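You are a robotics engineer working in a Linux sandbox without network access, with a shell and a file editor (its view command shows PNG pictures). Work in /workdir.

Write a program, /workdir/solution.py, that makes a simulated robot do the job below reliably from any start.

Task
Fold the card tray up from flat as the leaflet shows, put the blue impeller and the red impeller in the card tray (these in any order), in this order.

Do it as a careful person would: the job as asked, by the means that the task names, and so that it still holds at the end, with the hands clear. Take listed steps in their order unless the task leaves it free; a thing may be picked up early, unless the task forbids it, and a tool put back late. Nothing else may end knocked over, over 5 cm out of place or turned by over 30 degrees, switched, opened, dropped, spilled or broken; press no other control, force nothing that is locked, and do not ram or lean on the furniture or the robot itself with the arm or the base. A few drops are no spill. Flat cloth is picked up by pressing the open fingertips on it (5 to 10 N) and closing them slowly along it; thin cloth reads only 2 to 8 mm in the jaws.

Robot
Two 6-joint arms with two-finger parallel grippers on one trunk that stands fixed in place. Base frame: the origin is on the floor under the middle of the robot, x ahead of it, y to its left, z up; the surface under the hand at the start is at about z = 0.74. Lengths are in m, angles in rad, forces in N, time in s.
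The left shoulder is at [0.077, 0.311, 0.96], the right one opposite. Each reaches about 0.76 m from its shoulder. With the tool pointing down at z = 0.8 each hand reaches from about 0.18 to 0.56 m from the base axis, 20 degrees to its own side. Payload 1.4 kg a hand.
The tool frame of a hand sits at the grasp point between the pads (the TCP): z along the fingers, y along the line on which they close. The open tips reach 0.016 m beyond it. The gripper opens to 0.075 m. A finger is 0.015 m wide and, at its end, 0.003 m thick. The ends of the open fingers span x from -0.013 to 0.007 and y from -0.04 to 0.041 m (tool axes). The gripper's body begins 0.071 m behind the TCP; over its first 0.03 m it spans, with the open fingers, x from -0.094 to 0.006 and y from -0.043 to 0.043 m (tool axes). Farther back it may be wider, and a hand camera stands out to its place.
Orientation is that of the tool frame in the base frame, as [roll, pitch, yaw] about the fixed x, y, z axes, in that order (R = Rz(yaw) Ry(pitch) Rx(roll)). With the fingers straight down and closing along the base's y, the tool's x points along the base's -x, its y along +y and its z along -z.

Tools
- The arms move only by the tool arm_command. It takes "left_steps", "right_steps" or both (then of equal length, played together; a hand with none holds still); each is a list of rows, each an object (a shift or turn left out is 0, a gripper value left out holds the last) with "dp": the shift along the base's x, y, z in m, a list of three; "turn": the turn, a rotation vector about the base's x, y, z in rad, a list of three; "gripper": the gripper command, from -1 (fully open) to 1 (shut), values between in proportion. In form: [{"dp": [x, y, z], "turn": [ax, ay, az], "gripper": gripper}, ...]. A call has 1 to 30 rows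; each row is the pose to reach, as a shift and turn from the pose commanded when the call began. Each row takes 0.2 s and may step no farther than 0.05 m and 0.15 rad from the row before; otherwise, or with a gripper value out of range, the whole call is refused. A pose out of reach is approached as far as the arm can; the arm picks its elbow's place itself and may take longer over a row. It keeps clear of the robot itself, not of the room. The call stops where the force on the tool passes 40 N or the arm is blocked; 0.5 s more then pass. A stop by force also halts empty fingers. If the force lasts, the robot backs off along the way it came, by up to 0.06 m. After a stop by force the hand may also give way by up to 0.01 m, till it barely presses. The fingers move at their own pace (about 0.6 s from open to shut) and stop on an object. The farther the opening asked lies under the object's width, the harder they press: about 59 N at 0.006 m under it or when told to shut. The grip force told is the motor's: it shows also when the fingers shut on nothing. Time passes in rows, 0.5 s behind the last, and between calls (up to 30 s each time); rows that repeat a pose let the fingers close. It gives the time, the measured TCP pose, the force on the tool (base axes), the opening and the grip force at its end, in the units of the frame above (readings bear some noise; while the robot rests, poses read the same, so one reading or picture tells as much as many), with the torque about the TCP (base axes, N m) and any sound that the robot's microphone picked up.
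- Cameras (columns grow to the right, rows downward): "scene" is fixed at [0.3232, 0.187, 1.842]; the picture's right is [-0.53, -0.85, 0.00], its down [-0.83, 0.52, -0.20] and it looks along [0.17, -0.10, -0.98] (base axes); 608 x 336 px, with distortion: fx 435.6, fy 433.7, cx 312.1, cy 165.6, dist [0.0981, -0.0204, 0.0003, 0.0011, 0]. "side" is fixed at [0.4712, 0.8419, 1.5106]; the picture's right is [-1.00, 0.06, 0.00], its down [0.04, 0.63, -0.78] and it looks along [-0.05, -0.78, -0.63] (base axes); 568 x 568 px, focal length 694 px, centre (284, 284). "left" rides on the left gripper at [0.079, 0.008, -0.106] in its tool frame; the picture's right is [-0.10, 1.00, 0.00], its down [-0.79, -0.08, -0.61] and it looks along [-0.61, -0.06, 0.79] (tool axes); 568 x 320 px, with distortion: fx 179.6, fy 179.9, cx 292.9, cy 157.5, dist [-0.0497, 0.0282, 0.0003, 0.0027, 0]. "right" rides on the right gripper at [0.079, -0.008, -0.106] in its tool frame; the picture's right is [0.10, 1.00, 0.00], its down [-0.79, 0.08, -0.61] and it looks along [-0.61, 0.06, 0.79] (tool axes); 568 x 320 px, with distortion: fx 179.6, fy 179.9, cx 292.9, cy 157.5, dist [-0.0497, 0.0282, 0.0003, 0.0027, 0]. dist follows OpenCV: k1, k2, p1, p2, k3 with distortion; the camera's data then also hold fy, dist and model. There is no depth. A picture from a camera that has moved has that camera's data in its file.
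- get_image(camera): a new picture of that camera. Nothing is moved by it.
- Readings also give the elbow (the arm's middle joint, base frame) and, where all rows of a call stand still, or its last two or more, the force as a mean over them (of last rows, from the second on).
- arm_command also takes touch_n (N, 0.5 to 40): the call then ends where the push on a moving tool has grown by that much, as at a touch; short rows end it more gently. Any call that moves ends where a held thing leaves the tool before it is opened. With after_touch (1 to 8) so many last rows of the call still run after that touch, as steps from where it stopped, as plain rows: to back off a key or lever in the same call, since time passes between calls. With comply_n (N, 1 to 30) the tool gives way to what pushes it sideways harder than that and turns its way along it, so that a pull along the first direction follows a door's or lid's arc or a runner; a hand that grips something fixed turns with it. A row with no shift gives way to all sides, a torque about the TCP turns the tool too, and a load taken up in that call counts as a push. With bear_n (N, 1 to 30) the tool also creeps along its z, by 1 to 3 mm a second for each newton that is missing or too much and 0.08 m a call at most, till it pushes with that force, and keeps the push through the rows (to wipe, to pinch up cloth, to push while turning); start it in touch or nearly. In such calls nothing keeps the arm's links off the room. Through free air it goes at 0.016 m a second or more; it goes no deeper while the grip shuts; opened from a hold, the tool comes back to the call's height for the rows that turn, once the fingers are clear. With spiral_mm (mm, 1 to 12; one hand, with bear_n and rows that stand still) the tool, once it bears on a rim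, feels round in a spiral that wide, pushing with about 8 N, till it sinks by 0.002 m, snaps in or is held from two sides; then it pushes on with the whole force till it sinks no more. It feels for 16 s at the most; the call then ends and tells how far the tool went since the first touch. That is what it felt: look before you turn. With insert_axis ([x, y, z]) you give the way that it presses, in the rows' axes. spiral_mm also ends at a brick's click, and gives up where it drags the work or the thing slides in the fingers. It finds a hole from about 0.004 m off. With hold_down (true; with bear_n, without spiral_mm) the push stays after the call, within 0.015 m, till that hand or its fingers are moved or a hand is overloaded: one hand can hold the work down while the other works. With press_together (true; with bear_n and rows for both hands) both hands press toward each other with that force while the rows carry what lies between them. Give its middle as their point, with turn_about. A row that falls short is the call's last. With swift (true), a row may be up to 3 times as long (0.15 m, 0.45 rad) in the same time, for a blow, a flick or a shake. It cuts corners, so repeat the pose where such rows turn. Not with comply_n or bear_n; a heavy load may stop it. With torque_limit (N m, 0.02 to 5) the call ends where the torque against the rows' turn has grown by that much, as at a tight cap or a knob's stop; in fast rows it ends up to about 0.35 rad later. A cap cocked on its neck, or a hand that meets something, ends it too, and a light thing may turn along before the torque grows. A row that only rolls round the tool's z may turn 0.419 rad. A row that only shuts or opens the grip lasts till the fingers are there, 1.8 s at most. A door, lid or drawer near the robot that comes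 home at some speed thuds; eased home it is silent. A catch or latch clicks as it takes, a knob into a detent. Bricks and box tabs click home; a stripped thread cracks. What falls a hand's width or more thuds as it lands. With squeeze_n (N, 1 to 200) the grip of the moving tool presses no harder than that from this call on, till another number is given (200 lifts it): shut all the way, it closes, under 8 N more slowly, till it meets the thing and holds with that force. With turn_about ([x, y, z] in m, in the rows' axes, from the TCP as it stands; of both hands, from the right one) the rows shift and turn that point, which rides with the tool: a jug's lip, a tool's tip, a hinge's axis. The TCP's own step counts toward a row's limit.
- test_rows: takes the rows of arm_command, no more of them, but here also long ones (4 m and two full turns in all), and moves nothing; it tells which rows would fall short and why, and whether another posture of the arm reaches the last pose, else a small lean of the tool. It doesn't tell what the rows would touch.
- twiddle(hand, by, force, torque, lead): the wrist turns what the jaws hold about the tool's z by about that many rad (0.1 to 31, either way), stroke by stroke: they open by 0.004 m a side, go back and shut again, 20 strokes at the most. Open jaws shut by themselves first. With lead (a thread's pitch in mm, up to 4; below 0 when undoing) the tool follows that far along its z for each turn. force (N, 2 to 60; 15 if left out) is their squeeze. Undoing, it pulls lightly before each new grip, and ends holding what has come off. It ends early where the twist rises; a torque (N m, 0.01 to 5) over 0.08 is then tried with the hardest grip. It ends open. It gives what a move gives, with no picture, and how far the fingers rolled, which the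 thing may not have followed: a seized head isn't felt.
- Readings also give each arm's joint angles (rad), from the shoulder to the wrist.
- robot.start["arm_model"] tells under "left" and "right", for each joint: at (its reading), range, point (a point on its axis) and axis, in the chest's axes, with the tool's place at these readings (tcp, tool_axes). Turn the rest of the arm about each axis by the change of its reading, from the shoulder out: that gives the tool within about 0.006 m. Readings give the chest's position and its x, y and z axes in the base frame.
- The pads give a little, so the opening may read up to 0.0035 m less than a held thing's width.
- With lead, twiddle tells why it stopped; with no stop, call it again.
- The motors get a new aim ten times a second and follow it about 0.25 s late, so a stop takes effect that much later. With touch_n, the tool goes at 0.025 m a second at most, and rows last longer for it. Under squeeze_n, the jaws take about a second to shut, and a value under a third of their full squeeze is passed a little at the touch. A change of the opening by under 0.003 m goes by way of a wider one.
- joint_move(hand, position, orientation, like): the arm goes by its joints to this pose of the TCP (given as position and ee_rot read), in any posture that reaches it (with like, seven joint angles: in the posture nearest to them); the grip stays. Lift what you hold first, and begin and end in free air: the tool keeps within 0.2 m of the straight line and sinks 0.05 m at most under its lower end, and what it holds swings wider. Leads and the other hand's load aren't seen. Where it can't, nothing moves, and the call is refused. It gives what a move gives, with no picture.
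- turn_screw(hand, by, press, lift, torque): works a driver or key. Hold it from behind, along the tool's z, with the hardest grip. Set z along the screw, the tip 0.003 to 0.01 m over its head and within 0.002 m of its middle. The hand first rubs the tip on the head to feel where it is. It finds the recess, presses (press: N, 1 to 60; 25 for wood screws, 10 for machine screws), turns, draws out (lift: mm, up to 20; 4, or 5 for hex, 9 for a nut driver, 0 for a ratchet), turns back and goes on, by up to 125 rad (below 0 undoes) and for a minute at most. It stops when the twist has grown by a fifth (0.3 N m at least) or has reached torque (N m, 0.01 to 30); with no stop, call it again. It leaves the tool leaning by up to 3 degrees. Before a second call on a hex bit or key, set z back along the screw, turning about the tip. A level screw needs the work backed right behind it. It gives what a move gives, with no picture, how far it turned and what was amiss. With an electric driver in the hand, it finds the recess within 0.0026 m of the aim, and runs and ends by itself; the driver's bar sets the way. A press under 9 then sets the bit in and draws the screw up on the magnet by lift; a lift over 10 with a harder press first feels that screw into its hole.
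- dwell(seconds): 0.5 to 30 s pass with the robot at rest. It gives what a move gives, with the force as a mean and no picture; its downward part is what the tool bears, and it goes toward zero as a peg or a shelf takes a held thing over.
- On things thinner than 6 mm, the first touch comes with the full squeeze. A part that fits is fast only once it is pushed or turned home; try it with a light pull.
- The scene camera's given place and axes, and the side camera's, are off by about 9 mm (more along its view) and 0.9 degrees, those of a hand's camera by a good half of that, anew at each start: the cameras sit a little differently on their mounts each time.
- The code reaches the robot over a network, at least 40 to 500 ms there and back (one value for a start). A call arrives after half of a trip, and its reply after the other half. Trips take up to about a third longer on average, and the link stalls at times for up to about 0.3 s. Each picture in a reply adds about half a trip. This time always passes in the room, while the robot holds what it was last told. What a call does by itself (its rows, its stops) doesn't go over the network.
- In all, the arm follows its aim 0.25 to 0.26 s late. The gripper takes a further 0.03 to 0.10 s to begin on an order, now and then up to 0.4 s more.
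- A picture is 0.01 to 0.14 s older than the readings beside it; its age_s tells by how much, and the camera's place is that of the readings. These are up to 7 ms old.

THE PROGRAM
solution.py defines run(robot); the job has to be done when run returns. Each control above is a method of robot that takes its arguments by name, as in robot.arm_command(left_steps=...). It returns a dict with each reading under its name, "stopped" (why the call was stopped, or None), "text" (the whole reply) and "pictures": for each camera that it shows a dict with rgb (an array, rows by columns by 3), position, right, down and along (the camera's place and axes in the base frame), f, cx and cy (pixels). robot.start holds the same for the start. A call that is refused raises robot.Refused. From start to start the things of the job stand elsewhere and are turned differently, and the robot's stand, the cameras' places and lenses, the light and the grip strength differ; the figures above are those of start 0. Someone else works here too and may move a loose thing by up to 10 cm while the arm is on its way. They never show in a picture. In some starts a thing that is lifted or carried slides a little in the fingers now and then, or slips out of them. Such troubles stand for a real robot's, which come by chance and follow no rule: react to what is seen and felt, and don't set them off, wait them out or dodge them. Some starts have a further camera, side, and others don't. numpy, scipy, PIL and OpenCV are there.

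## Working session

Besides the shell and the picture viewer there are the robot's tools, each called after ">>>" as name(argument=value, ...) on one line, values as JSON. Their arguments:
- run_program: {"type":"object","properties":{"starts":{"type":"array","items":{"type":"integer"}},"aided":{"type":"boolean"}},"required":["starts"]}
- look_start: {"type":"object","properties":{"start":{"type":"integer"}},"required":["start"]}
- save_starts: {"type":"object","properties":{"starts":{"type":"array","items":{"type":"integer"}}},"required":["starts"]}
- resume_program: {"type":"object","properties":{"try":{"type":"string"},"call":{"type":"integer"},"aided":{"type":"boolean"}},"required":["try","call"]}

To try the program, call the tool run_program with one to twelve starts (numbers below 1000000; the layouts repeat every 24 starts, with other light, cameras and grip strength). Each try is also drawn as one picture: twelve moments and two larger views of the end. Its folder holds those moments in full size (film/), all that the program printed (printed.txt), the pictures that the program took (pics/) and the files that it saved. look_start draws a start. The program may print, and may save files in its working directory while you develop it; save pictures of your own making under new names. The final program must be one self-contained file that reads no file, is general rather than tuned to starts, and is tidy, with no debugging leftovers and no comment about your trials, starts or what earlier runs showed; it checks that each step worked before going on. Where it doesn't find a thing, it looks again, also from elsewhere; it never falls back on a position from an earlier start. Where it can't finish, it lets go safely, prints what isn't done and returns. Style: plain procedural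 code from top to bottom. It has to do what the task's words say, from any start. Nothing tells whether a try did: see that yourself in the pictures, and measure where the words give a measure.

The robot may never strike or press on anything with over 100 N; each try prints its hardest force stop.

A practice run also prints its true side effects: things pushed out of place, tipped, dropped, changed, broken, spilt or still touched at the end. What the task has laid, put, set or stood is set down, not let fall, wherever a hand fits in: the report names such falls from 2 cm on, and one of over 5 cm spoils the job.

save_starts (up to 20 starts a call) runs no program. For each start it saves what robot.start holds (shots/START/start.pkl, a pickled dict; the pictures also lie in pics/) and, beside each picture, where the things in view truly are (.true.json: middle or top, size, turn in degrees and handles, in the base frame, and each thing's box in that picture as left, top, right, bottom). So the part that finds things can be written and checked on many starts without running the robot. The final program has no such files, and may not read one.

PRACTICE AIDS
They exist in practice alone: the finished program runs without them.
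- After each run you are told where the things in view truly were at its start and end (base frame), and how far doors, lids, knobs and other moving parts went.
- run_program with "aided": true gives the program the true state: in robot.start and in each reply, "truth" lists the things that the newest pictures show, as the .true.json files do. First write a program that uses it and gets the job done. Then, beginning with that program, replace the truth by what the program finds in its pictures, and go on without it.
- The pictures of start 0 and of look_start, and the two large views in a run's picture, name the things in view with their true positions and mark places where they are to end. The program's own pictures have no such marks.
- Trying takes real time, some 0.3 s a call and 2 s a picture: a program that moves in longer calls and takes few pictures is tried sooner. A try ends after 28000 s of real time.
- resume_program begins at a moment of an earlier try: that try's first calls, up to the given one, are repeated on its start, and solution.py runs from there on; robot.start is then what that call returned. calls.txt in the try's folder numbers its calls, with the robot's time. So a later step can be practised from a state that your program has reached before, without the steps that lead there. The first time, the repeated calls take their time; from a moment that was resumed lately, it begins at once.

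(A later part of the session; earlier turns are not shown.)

```bash
cd /workdir && ls . src dev runs | head -120 && wc -l src/* && cat src/a_kin.py src/b_card.py
```

```text
.:
dev
mont.py
pics
runs
shots
solution.py
src
start0
v

dev:
base.py
cal1.py
cal2.py
e1.py
e10.py
e11.py
e12.py
e13.py
e14.py
e15.py
e2.py
e3.py
e4.py
e5.py
e6.py
e7.py
e8.py
e9.py
fr.py
fr2.py
job_cal.py
job_drag.py
k0.py
kin.py
load.py
mk.py
mock.py
mot.py
p1.py
rect.py
sk.py
t_fing.py
t_fing2.py
t_map.py
t_plan.py
t_views.py
topdown.py
vis0.py

runs:
003_start0
004_start16
005_start16
006_start16
007_start16
008_start3
009_start3
010_start16
011_start16
012_start16
013_start16
014_start16
015_start16
016_start16
017_start16
018_start16
019_start16
020_start16
021_start16
022_start16
023_start16
024_start16
025_start16
026_start16
027_start16
028_start16
029_start16
030_start16
031_start16
032_start16
033_start16
034_start16
035_start0
035_start1
035_start16
035_start9
036_start15
036_start16

src:
a_kin.py
b_card.py
c_map.py
d_motion.py
e_look.py
f_paths.py
g_plan.py
h_job.py
i_impeller.py
y_run.py
z_debug.py
  165 src/a_kin.py
  274 src/b_card.py
  124 src/c_map.py
  186 src/d_motion.py
  178 src/e_look.py
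  145 src/f_paths.py
  154 src/g_plan.py
  250 src/h_job.py
  137 src/i_impeller.py
   82 src/y_run.py
  109 src/z_debug.py
 1804 total
"""Fold the card tray as the leaflet shows, then put both impellers into it.

Lengths are in metres and angles in radians, except in the hand paths, which
are written in millimetres and degrees in the frame of one side of the tray.
"""
import collections
import itertools
import re

import cv2
import numpy as np
from scipy.ndimage import map_coordinates
from scipy.optimize import least_squares
from scipy.spatial.transform import Rotation

HANDS = ('left', 'right')
COLOURS = ('blue', 'red')
OTHER = {'left': 'right', 'right': 'left'}
TABLE = 0.74
UP = np.array([0.0, 0.0, 1.0])

S = {}  # all that the program knows about the robot and the things


class Trouble(Exception):
    """A step did not go as it should."""


# ---------------------------------------------------------------- the arms

SHOULDER = {'left': np.array([0.06, 0.3, 0.96]), 'right': np.array([0.06, -0.3, 0.96])}
UPPER_ARM, FOREARM, FOREARM_BEND = 0.264, np.hypot(0.245, 0.06), np.arctan2(0.06, 0.245)
LINKS = np.array([[0, 0, 0], [0.02, 0, 0], [0, 0, 0.264], [0.245, 0, 0.06], [0, 0, -0.074], [0, 0, 0]])
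AXES = (2, 1, 1, 1, 0, 2)
ZERO = np.array([0, 0, np.pi / 2, np.pi / 2, 0, 0])
WRIST = np.array([-0.044, 0, -0.1663])  # in the tool frame
DOWN = np.diag([-1.0, 1.0, -1.0])
LOW = np.array([-2.5, -1.5359, 0.0349, -1.5359, -1.5359, -2.0595])
HIGH = np.array([2.5, 2.0595, 3.0543, 1.5359, 1.5359, 2.0595])
STIFFNESS = np.array([80, 80, 80, 10, 10, 10.0])
STICTION = np.array([0.005, 0.015, 0.010, 0.009, 0.008, 0.008])
SAG = np.array([0, 0.0007, 0.0003, 0.009, 0.009, 0])  # bending that the motors don't read, rad per N m
MASSES = ((1, (0, 0, 0.13), 1.47), (2, (0.12, 0, 0.055), 0.98), (3, (0, 0, -0.05), 0.47),
          (4, (0, 0, -0.01), 0.4), (5, (0, 0, -0.07), 0.7))
# Errors of an arm: joint offsets, place of its foot, shift and turn of its camera, share of sag.
ARM_ERROR = np.array([0.02] * 3 + [0.035] * 3 + [0.003] * 3 + [0.004] * 3 + [0.008] * 3 + [0.3])


def sind(a):
    return np.sin(np.radians(a))


def cosd(a):
    return np.cos(np.radians(a))


def unit(v):
    return v / (np.linalg.norm(v, axis=-1, keepdims=True) + 1e-12)


def rot(axis, angle):
    c, s = np.cos(angle), np.sin(angle)
    i, j = (axis + 1) % 3, (axis + 2) % 3
    R = np.zeros(np.shape(angle) + (3, 3))
    R[..., axis, axis], R[..., i, i], R[..., j, j], R[..., i, j], R[..., j, i] = 1, c, c, -s, s
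    return R


def turn(vector):
    return Rotation.from_rotvec(vector).as_matrix()


def turn_between(R0, R1):
    return Rotation.from_matrix(R1 @ np.swapaxes(R0, -1, -2)).as_rotvec()


def apply(R, v):
    return (R @ np.asarray(v, float)[..., None])[..., 0]


def facing(yaw, pitch, roll=0):
    """Fingers down, the hand heading along yaw with its tips pitched ahead (degrees)."""
    return rot(2, np.radians(yaw)) @ rot(1, -np.radians(pitch)) @ rot(0, np.radians(roll)) @ DOWN


def links(hand, q):
    """Place and axes of each joint, and last of the tool."""
    p, R, frames = SHOULDER[hand], np.eye(3), []
    for j in range(6):
        p = p + R @ LINKS[j]
        R = R @ rot(AXES[j], q[..., j] - ZERO[j])
        frames.append((p, R))
    return frames + [(p - R @ DOWN @ WRIST, R @ DOWN)]


def solve(hand, p, R):
    """Joint angles for a tool pose, and the length that the arm has to spare."""
    w = p + R @ WRIST - SHOULDER[hand]
    yaw = np.arctan2(w[..., 1], w[..., 0])
    M = rot(2, -yaw) @ R @ DOWN
    pitch = np.arctan2(M[..., 0, 2], M[..., 2, 2])
    r = np.hypot(w[..., 0], w[..., 1]) - 0.02 + 0.074 * np.sin(pitch)
    z = w[..., 2] + 0.074 * np.cos(pitch)
    d = np.hypot(r, z)
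    lift = np.arctan2(r, z) - np.arccos(np.clip((UPPER_ARM**2 + d * d - FOREARM**2) / (2 * UPPER_ARM * d), -1, 1))
    elbow = np.arccos(np.clip((d * d - UPPER_ARM**2 - FOREARM**2) / (2 * UPPER_ARM * FOREARM), -1, 1)) + FOREARM_BEND
    q = [yaw, lift, elbow, pitch - lift - elbow + np.pi,
         -np.arcsin(np.clip(M[..., 1, 2], -1, 1)), np.arctan2(M[..., 1, 0], M[..., 1, 1])]
    return np.stack(q, -1), UPPER_ARM + FOREARM - d


def jacobian(hand, q, tip):
    frames = links(hand, q)
    point = frames[6][0] + frames[6][1] @ tip
    return np.array([np.cross(R[:, axis], point - p) for (p, R), axis in zip(frames, AXES)]).T


def joint_error(hand, q, error):
    """How far the joints truly stand from their readings."""
    frames = links(hand, q)
    weight = np.zeros(q.shape)
    for link, centre, mass in MASSES:
        for j in range(1, min(link, 4) + 1):
            lever = frames[link][0] + frames[link][1] @ centre - frames[j][0]
            axis = frames[j][1][..., AXES[j]]
            weight[..., j] += 9.81 * mass * (axis[..., 1] * lever[..., 0] - axis[..., 0] * lever[..., 1])
    return error[:6] + (1 + error[15]) * SAG * weight


def true_pose(hand, q, error=None):
    error = S['error'][hand] if error is None else error
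    p, R = links(hand, q + joint_error(hand, q, error))[6]
    return p + error[6:9], R


def true_joints(hand, p, R):
    """The readings at which the tool truly has this pose."""
    error = S['error'][hand]
    q, spare = solve(hand, p - error[6:9], R)
    q = q - joint_error(hand, q, error)
    if np.any(spare < 0) or np.any(q < LOW) or np.any(q > HIGH):
        raise Trouble(f'the {hand} hand cannot reach there')
    return q


def read_pose(hand, reply):
    return np.array(reply[hand + '_position']), Rotation.from_euler('xyz', reply[hand + '_ee_rot']).as_matrix()


def hand_balls(p, R, gap):
    """Balls that cover a hand: their middles and radii."""
    balls = np.array([[-2, 0, 10, 7], [-2, 0, 10, 7], [-20, 6, -30, 22], [-20, -6, -30, 22],
                      [-84, 36, -83, 14], [-84, -36, -83, 14], [-4, 36, -83, 14], [-4, -36, -83, 14],
                      [82, 0, -110, 20], [-44, 0, -120, 42], [-44, 0, -180, 45]]) / 1000
    opening = np.multiply.outer(gap, np.outer([0.5, -0.5, 0.5, -0.5] + [0] * 7, [0, 1, 0]))
    return p[..., None, :] + (balls[:, :3] + opening) @ np.swapaxes(R, -1, -2), balls[:, 3]


def arm_balls(hand, q, gap):
    frames = links(hand, q)
    middles, radii = hand_balls(*true_pose(hand, q), gap)
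    arm = np.concatenate([np.linspace(frames[j][0], frames[j + 1][0], n) for j, n in ((1, 7), (2, 7), (3, 2))])
    return np.concatenate([middles, arm]), np.concatenate([radii, np.full(len(arm), 0.05)])


# ---------------------------------------------------------------- the card and the cameras
# The sides of the tray are numbered 0 to 3; 0 and 2 are its ends. In the frame
# of a side, n points out of the tray and t along that side. The tray's state
# is one vector: x, y and yaw, then the angle of each crease.

WALL = {1: 3, 3: 4}
EAR = {(0, 1): 5, (0, -1): 6, (2, 1): 7, (2, -1): 8}  # by end, and by the sign of t
OUTER, TOP, INNER = {0: 9, 2: 10}, {0: 11, 2: 12}, {0: 13, 2: 14}
HALF_WIDTH, WALL_HEIGHT, EAR_CREASE = 61.5, 58.0, 94.9  # mm
OUTER_CREASE, TOP_CREASE, INNER_CREASE, FLAP_END = 98.2, 156.4, 163.1, 219.0


def side_axes(side):
    return rot(2, side * np.pi / 2)


def card_panels():
    """For each panel: its parent, a point and the axis of its crease, and its flat outline."""
    def panel(parent, side, outline):
        corners = np.c_[outline, np.zeros(len(outline))] @ side_axes(side).T / 1000
        return parent, corners[0], side_axes(side) @ [0, -1, 0], corners

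    def strip(n0, t0, n1, t1):
        return [(n0, -t0), (n1, -t1), (n1, t1), (n0, t0)]

    panels = {2: panel(None, 0, strip(-OUTER_CREASE, HALF_WIDTH, OUTER_CREASE, HALF_WIDTH))}
    for side, index in WALL.items():
        panels[index] = panel(2, side, strip(HALF_WIDTH, EAR_CREASE, HALF_WIDTH + WALL_HEIGHT, EAR_CREASE))
    ear = np.array([(EAR_CREASE, 63.5), (152.5, 64.5), (152.5, 101), (127.5, 115.2), (EAR_CREASE, 117.7)])
    for (end, sign), index in EAR.items():
        panels[index] = panel(WALL[(end + sign) % 4], end, (ear * [1, sign])[::sign])
    for end in (0, 2):
        panels[OUTER[end]] = panel(2, end, strip(OUTER_CREASE, 62.7, TOP_CREASE, 62.7))
        panels[TOP[end]] = panel(OUTER[end], end, strip(TOP_CREASE, 59.3, INNER_CREASE, 59.1))
        panels[INNER[end]] = panel(TOP[end], end, strip(INNER_CREASE, 59.1, FLAP_END, 55.7))
    return panels


def card_rim():
    """Points along the panels' edges: panel, flat place, outward normal, and whether it is a cut edge."""
    rim = []
    for index, (_, _, _, corners) in PANELS.items():
        for edge, (a, b) in enumerate(zip(corners, np.roll(corners, -1, 0))):
            count = int(np.linalg.norm(b - a) / 0.006)
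            for point in np.linspace(a, b, count + 2)[1:-1]:
                tab = abs(point[0]) > 0.218 and 0.017 < abs(point[1]) < 0.047
                cut = index != 2 and edge < len(corners) - 1 and not (index in WALL.values() and edge != 1)
                if not tab:
                    rim.append((index, point, unit(np.cross(b - a, UP)), cut))
    return [np.array(column) for column in zip(*rim)]


PANELS = card_panels()
RIM_PANEL, RIM_POINT, RIM_NORMAL, RIM_CUT = card_rim()


def panel_frames(tray):
    R, p = np.zeros((15, 3, 3)), np.zeros((15, 3))
    for index, (parent, point, axis, _) in PANELS.items():
        if parent is None:
            R[index], p[index] = rot(2, tray[2]), (tray[0], tray[1], TABLE + 0.0015)
        else:
            R[index] = R[parent] @ rot(int(abs(axis[1]) > 0.5), axis.sum() * tray[index])
            p[index] = p[parent] + (R[parent] - R[index]) @ point
    return R, p


def rim_points(tray, flat=RIM_POINT, panel=RIM_PANEL):
    R, p = panel_frames(tray)
    return apply(R[panel], flat) + p[panel]


def first_hit(tray, eye, points):
    """Where the rays from the eye first meet the card, as a share of the way to the points."""
    R, p = panel_frames(tray)
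    first = np.full(len(points), np.inf)
    for index, (_, _, _, corners) in PANELS.items():
        start, way = (eye - p[index]) @ R[index], (points - eye) @ R[index]
        share = -start[2] / np.where(abs(way[:, 2]) < 1e-9, 1e-9, way[:, 2])
        normals = unit(np.cross(np.roll(corners, -1, 0) - corners, UP))
        inside = ((start + way * share[:, None]) @ normals.T < (corners * normals).sum(1) + 0.0012).all(1)
        first = np.where(inside & (share > 0), np.minimum(first, share), first)
    return first


def project(view, points):
    local = (points - view['p']) @ view['R']
    depth = np.maximum(local[..., 2], 1e-3)
    x, y = local[..., 0] / depth, local[..., 1] / depth
    k1, k2, p1, p2, k3 = view['dist']
    r2 = np.minimum(x * x + y * y, 4)
    gain = 1 + r2 * (k1 + r2 * (k2 + r2 * k3))
    return np.stack([x * gain + 2 * p1 * x * y + p2 * (r2 + 2 * x * x),
                     y * gain + p1 * (r2 + 2 * y * y) + 2 * p2 * x * y], -1) * view['f'] + view['c']


def sample(image, pixels, outside=0.0):
    return map_coordinates(image, [pixels[..., 1], pixels[..., 0]], order=1, cval=outside)


def shifted(view, change):
    return {**view, 'p': view['p'] + change[:3], 'R': turn(change[3:6]) @ view['R']}


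def camera_pose(hand, q, error):
    p, R = true_pose(hand, q, error)
    place, axes = S['mount'][hand]
    return p + R @ (place + error[9:12]), R @ turn(error[12:15]) @ axes


def picture_pose(picture):
    axes = np.array([picture['right'], picture['down'], picture['along']]).T
    return np.array(picture['position'], float), Rotation.from_matrix(axes).as_matrix()


def paint_hull(mask, view, points, value=0):
    points = points[(points - view['p']) @ view['R'][:, 2] > 0.01]
    if len(points) > 2:
        cv2.fillConvexPoly(mask, cv2.convexHull(np.clip(project(view, points), -5000, 5000).astype(np.int32)), value)


def box_points(xs, ys, zs):
    return np.array(list(itertools.product(xs, ys, zs)), float)


def unhidden(view, camera):
    """Mask of the pixels that the robot does not cover."""
    mask = np.ones(view['rgb'].shape[:2], np.uint8)
    for hand in HANDS:
        p, R = true_pose(hand, S['now'][hand])
        y = finger_gap(hand) * 500
        for sign in (1, -1):
            finger = np.r_[box_points((-9, 8), (y - 2, y + 5), [18]), box_points((-60, 9), (y - 2, y + 25), [-55])]
            paint_hull(mask, view, p + finger * [1, sign, 1] @ R.T / 1000)
        paint_hull(mask, view, p + box_points((-97, 9), (-52, 52), (-55, -135)) @ R.T / 1000)
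        if hand != camera:
            middles, radii = arm_balls(hand, S['now'][hand], 0)
            for middle, radius in zip(middles[8:], radii[8:]):
                paint_hull(mask, view, middle + 1.25 * radius * unit(box_points(*[(-1, 0, 1)] * 3)))
    if camera not in HANDS:
        paint_hull(mask, view, box_points((-0.16, 0.16), (-0.41, 0.41), (0.76, 0.83)))
    return cv2.erode(mask, np.ones((7, 7), np.uint8), borderValue=0).astype(np.float32)


def make_view(camera, picture):
    """A picture with the camera's corrected pose and the colour planes used below."""
    p, R = picture_pose(picture)
    view = {'p': p, 'R': R, 'rgb': np.asarray(picture['rgb']), 'c': np.array([picture['cx'], picture['cy']]),
            'f': np.array([picture['f'], picture.get('fy', picture['f'])]), 'dist': picture.get('dist', [0] * 5)}
    if camera in HANDS:
        place, axes = S['mount'][camera]
        view['q'] = solve(camera, p - R @ axes.T @ place, R @ axes.T)[0]
        view['p'], view['R'] = camera_pose(camera, view['q'], S['error'][camera])
    else:
        view = shifted(view, S['error'][camera])
    view['log'] = np.log(cv2.GaussianBlur(view['rgb'].astype(np.float32), (0, 0), 0.6) + 6)
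    view['tan'] = view['log'][..., 0] - view['log'][..., 2]
    view['free'] = unhidden(view, camera)
    return view


def contour(view, tray):
    """The card's visible edges: rim index, flat place, way outward, and whether the table lies behind."""
    R, p = panel_frames(tray)
    R, p = R[RIM_PANEL], p[RIM_PANEL]
    normal, face = apply(R, RIM_NORMAL), R[:, :, 2]
    ray = apply(R, RIM_POINT) + p - view['p']
    out = unit(np.cross(np.cross(normal, face), ray))
    out *= np.sign((out * normal).sum(1))[:, None]
    flat = RIM_POINT + 0.0015 * np.sign((out * face).sum(1))[:, None] * UP
    points = apply(R, flat) + p
    far = np.linalg.norm(ray, axis=1)
    reach = np.maximum(0.005, 2.5 * far / view['f'][0])[:, None]
    behind = first_hit(tray, view['p'], points + out * reach)
    seen = (np.minimum(behind, first_hit(tray, view['p'], points + out * 0.002)) > 1 - 0.004 / far)
    seen &= ray @ view['R'][:, 2] > 0.03
    return np.flatnonzero(seen), flat[seen], out[seen], np.isinf(behind[seen])


def profiles(view, plane, points, out, offsets):
    """Values across the edges at these pixel offsets, with the edges' pixels and normals."""
    pixels = project(view, points)
    along = unit(project(view, points + 0.001 * unit(np.cross(out, points - view['p']))) - pixels)
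    normal = along[:, ::-1] * [1, -1]
    normal *= np.sign(((project(view, points + 0.001 * out) - pixels) * normal).sum(1))[:, None]
    spots = pixels[:, None] + normal[:, None] * offsets[:, None]
    values = sum(sample(plane, spots + step * along[:, None]) for step in (-1, 0, 1)) / 3
    return values, sample(view['free'], spots) > 0.99, pixels, normal


def search_tray(view, tray, xs, ys, yaws):
    """The pose on this grid at which the card's outline has most tan inside and least outside."""
    index, flat, out, bare = contour(view, tray)
    points = rim_points(tray, flat, RIM_PANEL[index])[bare][::3] - [tray[0], tray[1], 0]
    out = out[bare][::3] * 0.013
    tan = cv2.GaussianBlur(view['tan'], (0, 0), 0.004 * view['f'][0] / (view['p'][2] - TABLE))
    places = box_points(xs, ys, [0])
    best = (-np.inf, tray[:3])
    for yaw in yaws:
        spin = rot(2, yaw - tray[2]).T
        inner, outer = (project(view, places[:, None] + (points + sign * out) @ spin) for sign in (-1, 1))
        weight = sample(view['free'], inner) * sample(view['free'], outer)
        score = (np.clip(sample(tan, inner) - sample(tan, outer), -0.25, 0.25) * weight).mean(1)
        if score.max() > best[0]:
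            best = (score.max(), np.r_[places[score.argmax(), :2], yaw])
    return np.r_[best[1], tray[3:]]


def match_edges(view, tray, width):
    """Look for the card's outline within so many pixels of where it is expected.

    Gives the rim's flat places and panels, the pixels found and the edges' normals, and how many were expected."""
    index, flat, out, bare = contour(view, tray)
    flat, panel, out = flat[bare], RIM_PANEL[index][bare], out[bare]
    offsets = np.arange(-width - 2, width + 2.1, 0.5)
    tan, clear, pixels, normal = profiles(view, view['tan'], rim_points(tray, flat, panel), out, offsets)
    expected = clear[:, abs(offsets) <= 3].all(1)
    drop = (tan[:, :-4] - tan[:, 4:]) * (clear[:, :-4] & clear[:, 4:])
    offsets, rows = offsets[2:-2], np.arange(len(drop))
    peak = np.clip(np.argmax(drop * np.exp(-0.5 * (offsets / width)**2), 1), 1, len(offsets) - 2)
    a, b, c = drop[rows, peak - 1], drop[rows, peak], drop[rows, peak + 1]
    found = offsets[peak] + 0.25 * np.clip((a - c) / np.minimum(a - 2 * b + c, -1e-6), -2, 2)
    good = expected & (b > 0.07)
    return flat[good], panel[good], (pixels + normal * found[:, None])[good], normal[good], expected.sum()


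def fit_outline(views, tray, spread, widths=(14, 10, 7, 5, 3, 3)):
    """Fit the tray's state and the cameras' pose, each within its spread, to the card's outline.

    Gives the state, the cameras' change, the information on that change, and
    the share of the expected outline that was found."""
    def misfit(x):
        R, p = panel_frames(x[:15])
        return np.concatenate([((project(shifted(view, x[15:]), apply(R[panel], flat) + p[panel]) - target) * normal).sum(1)
                               for view, (flat, panel, target, normal, _) in zip(views, edges)])

    free = np.flatnonzero(spread > 0)
    start = np.r_[tray, np.zeros(6)]
    x = start.copy()
    for width in widths:
        edges = [match_edges(shifted(view, x[15:]), x[:15], width) for view in views]
        miss = misfit(x)
        if len(miss) < 20:
            return tray, np.zeros(6), np.zeros((6, 6)), 0.0
        J = np.stack([(misfit(x + 1e-5 * np.eye(21)[j]) - miss) / 1e-5 for j in free], 1)
        for _ in range(3):
            weight = 1 / (1 + (miss / max(0.6, width / 5))**2)
            information = J.T @ (J * weight[:, None])
            x[free] -= np.linalg.solve(information + np.diag(spread[free]**-2.0),
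                                       J.T @ (weight * miss) + (x - start)[free] / spread[free]**2)
            miss = misfit(x)
    return x[:15], x[15:], information[-6:, -6:], (abs(miss) < 1.3).sum() / max(sum(edge[4] for edge in edges), 60)


def scan_crease(view, tray, index, degrees):
    """The angle of one crease at which the cut edges beyond it show best in the picture."""
    moving = [index] + [child for child, panel in PANELS.items() if panel[0] == index]
    moving += [child for child, panel in PANELS.items() if panel[0] in moving[1:]]
    scores = []
    for angle in degrees:
        trial = tray.copy()
        trial[index] = np.radians(angle)
        rim, flat, out, bare = contour(view, trial)
        own = np.isin(RIM_PANEL[rim], moving) & RIM_CUT[rim]
        points = rim_points(trial, flat[own], RIM_PANEL[rim][own])
        offsets = np.arange(-2.0, 2.1)
        tan, clear, _, _ = profiles(view, view['tan'], points, out[own], offsets)
        light = profiles(view, view['log'][..., 1], points, out[own], offsets)[0]
        edge = np.where(bare[own], (tan[:, :3] - tan[:, 2:]).max(1), abs(light[:, :3] - light[:, 2:]).max(1))
        clear = clear.all(1)
        scores.append((np.clip(edge, 0, 0.2) - 0.06)[clear].sum() / (clear.sum() + 6))
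    return np.radians(degrees[int(np.argmax(scores))]), max(scores)
```

```bash
cd /workdir && cat src/c_map.py src/d_motion.py
```

```text
# ---------------------------------------------------------------- the table and what stands on it

CELL = 0.005
MAP_X, MAP_Y = np.arange(0.05, 1.05, CELL), np.arange(-0.75, 0.75, CELL)
MAP_POINTS = box_points(MAP_X, MAP_Y, [TABLE]).reshape(len(MAP_X), len(MAP_Y), 3)
LEAFLET_HALF_WIDTH, LEAFLET_DEPTH, LEAFLET_HEIGHT = 0.21, 0.193, 0.265
IMPELLER = ((0.0, 0.028), (0.008, 0.028), (0.027, 0.017), (0.028, 0.0055), (0.047, 0.0055))  # height, radius


def map_value(grid, points):
    i = np.clip(((points[..., 0] - MAP_X[0]) / CELL + 0.5).astype(int), 0, len(MAP_X) - 1)
    j = np.clip(((points[..., 1] - MAP_Y[0]) / CELL + 0.5).astype(int), 0, len(MAP_Y) - 1)
    return grid[i, j]


def depth_in(mask):
    return cv2.distanceTransform(mask.astype(np.uint8), cv2.DIST_L2, 5) * CELL


def table_colour(view, tray):
    """Logarithmic colour of the table around the card."""
    index, flat, out, bare = contour(view, tray)
    pixels = project(view, (rim_points(tray, flat, RIM_PANEL[index]) + 0.015 * out)[bare])
    pixels = pixels[sample(view['free'], pixels) > 0.99]
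    return np.array([np.median(sample(view['log'][..., c], pixels)) for c in range(3)])


def find_leaflet(view, tray):
    """The middle of the leaflet's front foot and the way it faces: a bright, leaning sheet on the grey table."""
    white = np.clip(view['log'].min(-1) - table_colour(view, tray).min(), 0, 0.3) * view['free']
    slope = np.array([-LEAFLET_DEPTH / 2, 0, LEAFLET_HEIGHT]) / np.hypot(LEAFLET_DEPTH / 2, LEAFLET_HEIGHT)
    ts, ups = np.linspace(-0.2, 0.2, 17)[:, None] * [0, 1, 0], np.linspace(0.015, 0.15, 6)[:, None] * slope
    edge = np.array([0, LEAFLET_HALF_WIDTH, 0])
    inner = np.r_[ts + 0.009 * slope, ups + 0.955 * edge, ups - 0.955 * edge]
    outer = np.r_[ts + [0.009, 0, 0], ups + 1.05 * edge, ups - 1.05 * edge]
    places = box_points(np.arange(0.35, 0.95, 0.008), np.arange(-0.5, 0.5, 0.008), [TABLE])
    best = (0, None)
    for yaw in np.radians(np.arange(100, 260, 3)):
        ahead = (tray[:2] - places[:, :2]) @ [np.cos(yaw), np.sin(yaw)]
        near = places[(ahead > 0.09) & (np.linalg.norm(places[:, :2] - tray[:2], axis=1) < 0.45)]
        pixels = [project(view, near[:, None] + points @ rot(2, yaw).T) for points in (inner, outer)]
        score = ((sample(white, pixels[0]) - sample(white, pixels[1])) * sample(view['free'], pixels[1])).mean(1)
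        if len(near) and score.max() > best[0]:
            best = (score.max(), np.r_[near[score.argmax(), :2], yaw])
    return best[1] if best[0] > 0.04 else None


def leaflet_distance(points):
    x, y, yaw = S['leaflet']
    local = (points - [x, y, TABLE]) @ rot(2, yaw)
    half = LEAFLET_DEPTH / 2
    slant = ((abs(local[..., 0] + half) - half) * LEAFLET_HEIGHT + local[..., 2] * half) / np.hypot(half, LEAFLET_HEIGHT)
    beyond = np.maximum(abs(local[..., 1]) - LEAFLET_HALF_WIDTH, local[..., 2] - LEAFLET_HEIGHT)
    return np.where((slant > 0) & (beyond > 0), np.hypot(slant, beyond), np.maximum(slant, beyond))


def colour_mask(view, colour):
    red, green, blue = np.moveaxis(view['log'], -1, 0)
    if colour == 'red':
        return (red - green > 0.55) & (red - green > 2.2 * (green - blue))
    return (blue - red > 0.3) & (blue - green > 0.12)


def impeller_mask(view, place):
    mask = np.zeros(view['rgb'].shape[:2], np.uint8)
    circle = rot(2, np.linspace(0, 2 * np.pi, 25))[:, :, 0]
    rings = [project(view, place + height * UP + radius * circle) for height, radius in IMPELLER]
    for pair in zip(rings, rings[1:]):
        corners = np.clip(np.concatenate(pair), -2000, 2000)
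        cv2.fillConvexPoly(mask, cv2.convexHull(np.round(corners * 16).astype(np.int32)), 1, shift=4)
    return mask > 0


def find_impeller(view, colour, near, within):
    """Where the impeller of that colour stands near a place, and how well its outline fits; None if unseen."""
    count, labels, stats, middles = cv2.connectedComponentsWithStats(colour_mask(view, colour).astype(np.uint8))
    free, best = view['free'] > 0.5, None
    for label in range(1, count):
        if stats[label, cv2.CC_STAT_AREA] < 30:
            continue
        ray = view['R'] @ np.r_[(middles[label] - view['c']) / view['f'], 1]
        place = view['p'] + ray * (TABLE + 0.015 - view['p'][2]) / min(ray[2], -0.05) - 0.015 * UP
        if np.linalg.norm(place[:2] - near[:2]) > within + 0.05:
            continue
        blob, match = (labels == label) & free, 0
        for _ in range(5):
            model = impeller_mask(view, place) & free
            if min(model.sum(), blob.sum()) < 20:
                break
            match = (model & blob).sum() / (model | blob).sum() * min(1, 1.6 * model.sum() / impeller_mask(view, place).sum())
            slope = (project(view, place + 0.001 * np.eye(3)[:2]) - project(view, place)).T / 0.001
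            miss = (np.argwhere(blob).mean(0) - np.argwhere(model).mean(0))[::-1]
            place = place + np.r_[np.linalg.lstsq(slope, miss, rcond=None)[0], 0]
        if match > 0.4 and np.linalg.norm(place[:2] - near[:2]) < within and (best is None or match > best[1]):
            best = (place, match)
    return best


def map_table(view, tray):
    """Chart how far each spot lies inside the table's edge, and how far from things that stand on the table."""
    pixels = project(view, MAP_POINTS)
    colour = np.stack([sample(view['log'][..., c], pixels) for c in range(3)], -1) - table_colour(view, tray)
    free, sheet = view['free'].copy(), box_points((0.015, -LEAFLET_DEPTH), (-0.225, 0.225), [0])
    sheet = np.r_[sheet, box_points([-LEAFLET_DEPTH / 2], (-0.235, 0.235), [LEAFLET_HEIGHT + 0.015])]
    paint_hull(free, view, sheet @ rot(2, S['leaflet'][2]).T + [*S['leaflet'][:2], TABLE])
    seen = sample(free, pixels) > 0.99
    card = np.isfinite(first_hit(tray, view['p'], MAP_POINTS.reshape(-1, 3))).reshape(seen.shape)
    contrast = np.median((colour[..., 0] - colour[..., 2])[card & seen])
    grey = seen & (np.ptp(colour, axis=-1) < 0.4 * contrast) & (colour[..., 1] > -0.55) & (colour[..., 1] < 0.3)
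    _, labels = cv2.connectedComponents(cv2.morphologyEx(grey.astype(np.uint8), cv2.MORPH_OPEN, np.ones((5, 5))))
    around = labels[(depth_in(~card) < 0.04) & (labels > 0)]
    top = np.isin(labels, np.flatnonzero(np.bincount(around) > 0.1 * len(around)))
    top &= np.linalg.norm(MAP_POINTS[..., :2] - tray[:2], axis=-1) < 0.6
    table = np.zeros(seen.shape, np.uint8)
    cv2.fillConvexPoly(table, cv2.convexHull(np.argwhere(top)[:, ::-1].astype(np.int32)), 1)
    S['inside'] = depth_in(table) - depth_in(1 - table)
    clutter = seen & ~grey & (S['inside'] > 0.015) & (depth_in(~card) > 0.012)
    for name in COLOURS:
        if name in S['impeller']:
            shadow = cv2.dilate(impeller_mask(view, S['impeller'][name]).astype(np.float32), np.ones((13, 13)))
            clutter &= sample(shadow, pixels) == 0
    S['clutter'] = depth_in(1 - cv2.morphologyEx(clutter.astype(np.uint8), cv2.MORPH_OPEN, np.ones((3, 3))))


# ---------------------------------------------------------------- moving

OPEN = 75.0  # mm


def pad(finger=0, gap=0):
    """The tip of one finger (1 or -1, along the tool's y), or the middle between both, in mm."""
    return np.array([-1, finger * gap / 2, 16])


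def key(point, R, gap, tip=pad(), force=(0, 0, 0), rows=1):
    """A way point: the tip is at the point (mm) and pushes with the force, the fingers are told to go to the gap."""
    return {'p': np.array(point) / 1000, 'R': R, 'gap': gap / 1000, 'tip': tip / 1000,
            'force': np.array(force, float), 'rows': rows}


def placed(frame, keys):
    """Way points given in a frame on the table (x, y, yaw), in the base frame."""
    R = rot(2, frame[2])
    return [{**k, 'p': R @ k['p'] + [frame[0], frame[1], TABLE], 'R': R @ k['R'], 'force': R @ k['force']} for k in keys]


def tool_place(k):
    return k['p'] - k['R'] @ k['tip']


def note(reply):
    S['reply'] = reply
    S['now'] = {hand: solve(hand, *read_pose(hand, reply))[0] for hand in HANDS}


def finger_gap(hand):
    return S['reply'][hand + '_finger_gap']


def start_afresh(hand):
    """Take the measured pose as the one that the hand aims at."""
    S['sent'][hand] = S['aim'][hand] = S['now'][hand]
    S['lead'][hand], S['strain'][hand], S['force'][hand] = np.zeros(6), np.zeros(6), np.zeros(3)


def send(hand, joints, gaps, **options):
    """Play rows of joint angles and finger gaps; rows that would step too far are split."""
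    rows = list(zip(joints, gaps))
    while rows:
        p0, R0 = before = links(hand, S['sent'][hand])[6]
        steps, last = [], S['sent'][hand]
        while len(steps) < min(30, len(rows)):
            q, gap = rows[len(steps)]
            p, R = links(hand, q)[6]
            if np.linalg.norm(p - before[0]) > 0.047 or np.linalg.norm(turn_between(before[1], R)) > 0.142:
                rows.insert(len(steps), ((last + q) / 2, gap))
                continue
            steps.append({'dp': (p - p0).tolist(), 'turn': turn_between(R0, R).tolist(),
                          'gripper': float(np.clip(1 - 2000 * gap / OPEN, -1, 1))})
            before, last = (p, R), q
        note(S['robot'].arm_command(**{hand + '_steps': steps}, **options))
        stop, other = S['reply']['stopped'], OTHER[hand]
        S['sent'][hand], S['gap'][hand] = last, rows[len(steps) - 1][1]
        S['clicks'] += sum(line.count('click') for line in S['reply']['text'].split('\n') if line.startswith('heard'))
        if stop and 'held thing' in stop and f'{hand} hand' in stop:
            kept, S['sent'] = S['sent'][other], dict(S['now'])
            if S['force'][other].any():
                send(other, [kept], [S['gap'][other]])
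            rows = rows[int(re.search(r'row (\d+)', stop).group(1)) - 1:]
        elif stop or 'out of reach' in S['reply']['text']:
            for stopped in HANDS if stop else [hand]:
                start_afresh(stopped)
            raise Trouble(stop or f'the {hand} hand fell short')
        else:
            rows = rows[len(steps):]


def with_lead(hand, joints):
    """Add to each row the lead that overcomes the joints' friction."""
    led = []
    for q in joints:
        S['lead'][hand] = np.clip(S['lead'][hand] + np.clip(4 * (q - S['aim'][hand]), -0.014, 0.014), -STICTION, STICTION)
        S['aim'][hand] = q
        led.append(q + S['lead'][hand])
    return np.array(led)


def play(hand, keys, step=0.014, **options):
    """Go through way points on straight lines. The arm is soft, so it pushes by being sent that much farther."""
    p, R = true_pose(hand, S['aim'][hand])
    strain, force = S['strain'][hand], S['force'][hand]
    joints, strains, gaps = [], [], []
    for k in keys:
        k = {**k, 'p': k['p'] + S['height error'][hand] * UP}
        start, spin = p + R @ k['tip'], turn_between(R, k['R'])
        count = max(k['rows'], np.linalg.norm(k['p'] - start) / step, np.linalg.norm(spin) / (0.09 if step < 0.02 else 0.13),
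                    np.linalg.norm(k['force'] - force) / 7)
        share = np.linspace(0, 1, int(np.ceil(count)) + 1)[1:, None]
        turned = turn(share * spin) @ R
        joints += list(true_joints(hand, start + share * (k['p'] - start) - turned @ k['tip'], turned))
        end = jacobian(hand, joints[-1], k['tip']).T @ k['force'] * (1 / STIFFNESS + SAG)
        strains += list(strain + share * (end - strain))
        gaps += [k['gap']] * len(share)
        p, R, strain, force = tool_place(k), k['R'], end, k['force']
    S['strain'][hand], S['force'][hand] = strain, force
    send(hand, with_lead(hand, joints) + strains, gaps, **options)


def wait(seconds):
    note(S['robot'].dwell(seconds=seconds))


def tool_now(hand):
    """The tool's true pose, allowing for the bending under its load."""
    torque = STIFFNESS * (S['sent'][hand] - S['lead'][hand] - S['now'][hand])
    return true_pose(hand, S['now'][hand] - SAG * torque)


def free_room(hand, p, R, gap):
    """How far tool poses keep from the arm's limits, the robot's body and the things that must stay (m)."""
    q, spare = solve(hand, p - S['error'][hand][6:9], R)
    q = q - S['error'][hand][:6]
    room = np.minimum(spare - 0.008, 0.15 * (np.minimum(q - LOW, HIGH - q).min(-1) - 0.08))
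    middles, radii = hand_balls(p, R, gap)
    x, y, z = np.moveaxis(middles, -1, 0)
    clear = np.minimum(np.maximum(x - 0.185, z - 0.853), np.hypot(x - 0.06, abs(y) - 0.3) - 0.108)
    clear = np.minimum(clear, leaflet_distance(middles) - 0.015)
    clear = np.minimum(clear, np.maximum(map_value(S['clutter'], middles) - 0.01, z - TABLE - 0.07))
    return np.minimum(room, (clear - radii).min(-1))


def flight_room(hand, joints):
    """Like free_room, for poses in the air: above the tray and away from the other arm too."""
    p, R = true_pose(hand, joints)
    middles, radii = hand_balls(p, R, OPEN / 1000)
    arm, thickness = arm_balls(OTHER[hand], S['now'][OTHER[hand]], finger_gap(OTHER[hand]))
    apart = (np.linalg.norm(middles[..., None, :] - arm, axis=-1) - thickness).min(-1) - 0.015
    above = middles[..., 2] - max(rim_points(S['tray'])[:, 2].max(), TABLE + 0.058) - 0.012
    return np.minimum(free_room(hand, p, R, OPEN / 1000), (np.minimum(apart, above) - radii).min(-1))


def flight(hand, stations):
    """Rows that lead through these joint angles at a brisk pace."""
    rows = [stations[0]]
    for a, b in zip(stations, stations[1:]):
        p, R = links(hand, np.linspace(a, b, 9))[6]
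        count = 8 * max(np.linalg.norm(np.diff(p, axis=0), axis=1).max() / 0.042,
                        np.linalg.norm(turn_between(R[:-1], R[1:]), axis=1).max() / 0.128)
        rows += list(np.linspace(a, b, int(count) + 2)[1:])
    return np.array(rows)


def raised(hand, q, height, inward):
    """Joint angles with the tool that much higher, and nearer to the shoulder."""
    p, R = links(hand, q)[6]
    return np.clip(solve(hand, p + height * UP + inward * unit((SHOULDER[hand] - p) * [1, 1, 0]), R)[0], LOW + 0.1, HIGH - 0.1)


def fly(hand, p, R, gap):
    """Take the hand through free air to a tool pose, by the first of several routes that is clear."""
    start, goal = S['aim'][hand], true_joints(hand, p, R)
    routes = [[]] + [[raised(hand, start, *way), raised(hand, goal, *way)]
                     for way in ((0.04, 0), (0.09, 0), (0.04, 0.05), (0.09, 0.1), (0.16, 0.05))]
    routes.append([raised(hand, start, 0.08, 0.03), solve(hand, *park_pose(hand))[0], raised(hand, goal, 0.08, 0.03)])
    best = (-np.inf, None)
    for route in routes:
        rows = flight(hand, [start] + route + [goal])
        room = flight_room(hand, rows)
        slack = room.min() - min(0, room[0], room[-1])
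        if slack > best[0]:
            best = (slack, rows[1:])
        if slack > -0.002:
            break
    if best[0] < -0.012:
        raise Trouble(f'no clear way for the {hand} hand')
    S['strain'][hand], S['force'][hand] = np.zeros(6), np.zeros(3)
    send(hand, with_lead(hand, best[1]), [gap] * len(best[1]), squeeze_n=200)


def park_pose(hand):
    side = np.sign(SHOULDER[hand][1])
    return np.array([0.22, side * 0.47, 1.0]), facing(side * 15, 5)


def park(hand):
    p, R = park_pose(hand)
    if np.linalg.norm(true_pose(hand, S['now'][hand])[0] - p) > 0.04:
        fly(hand, p, R, OPEN / 1000)
```

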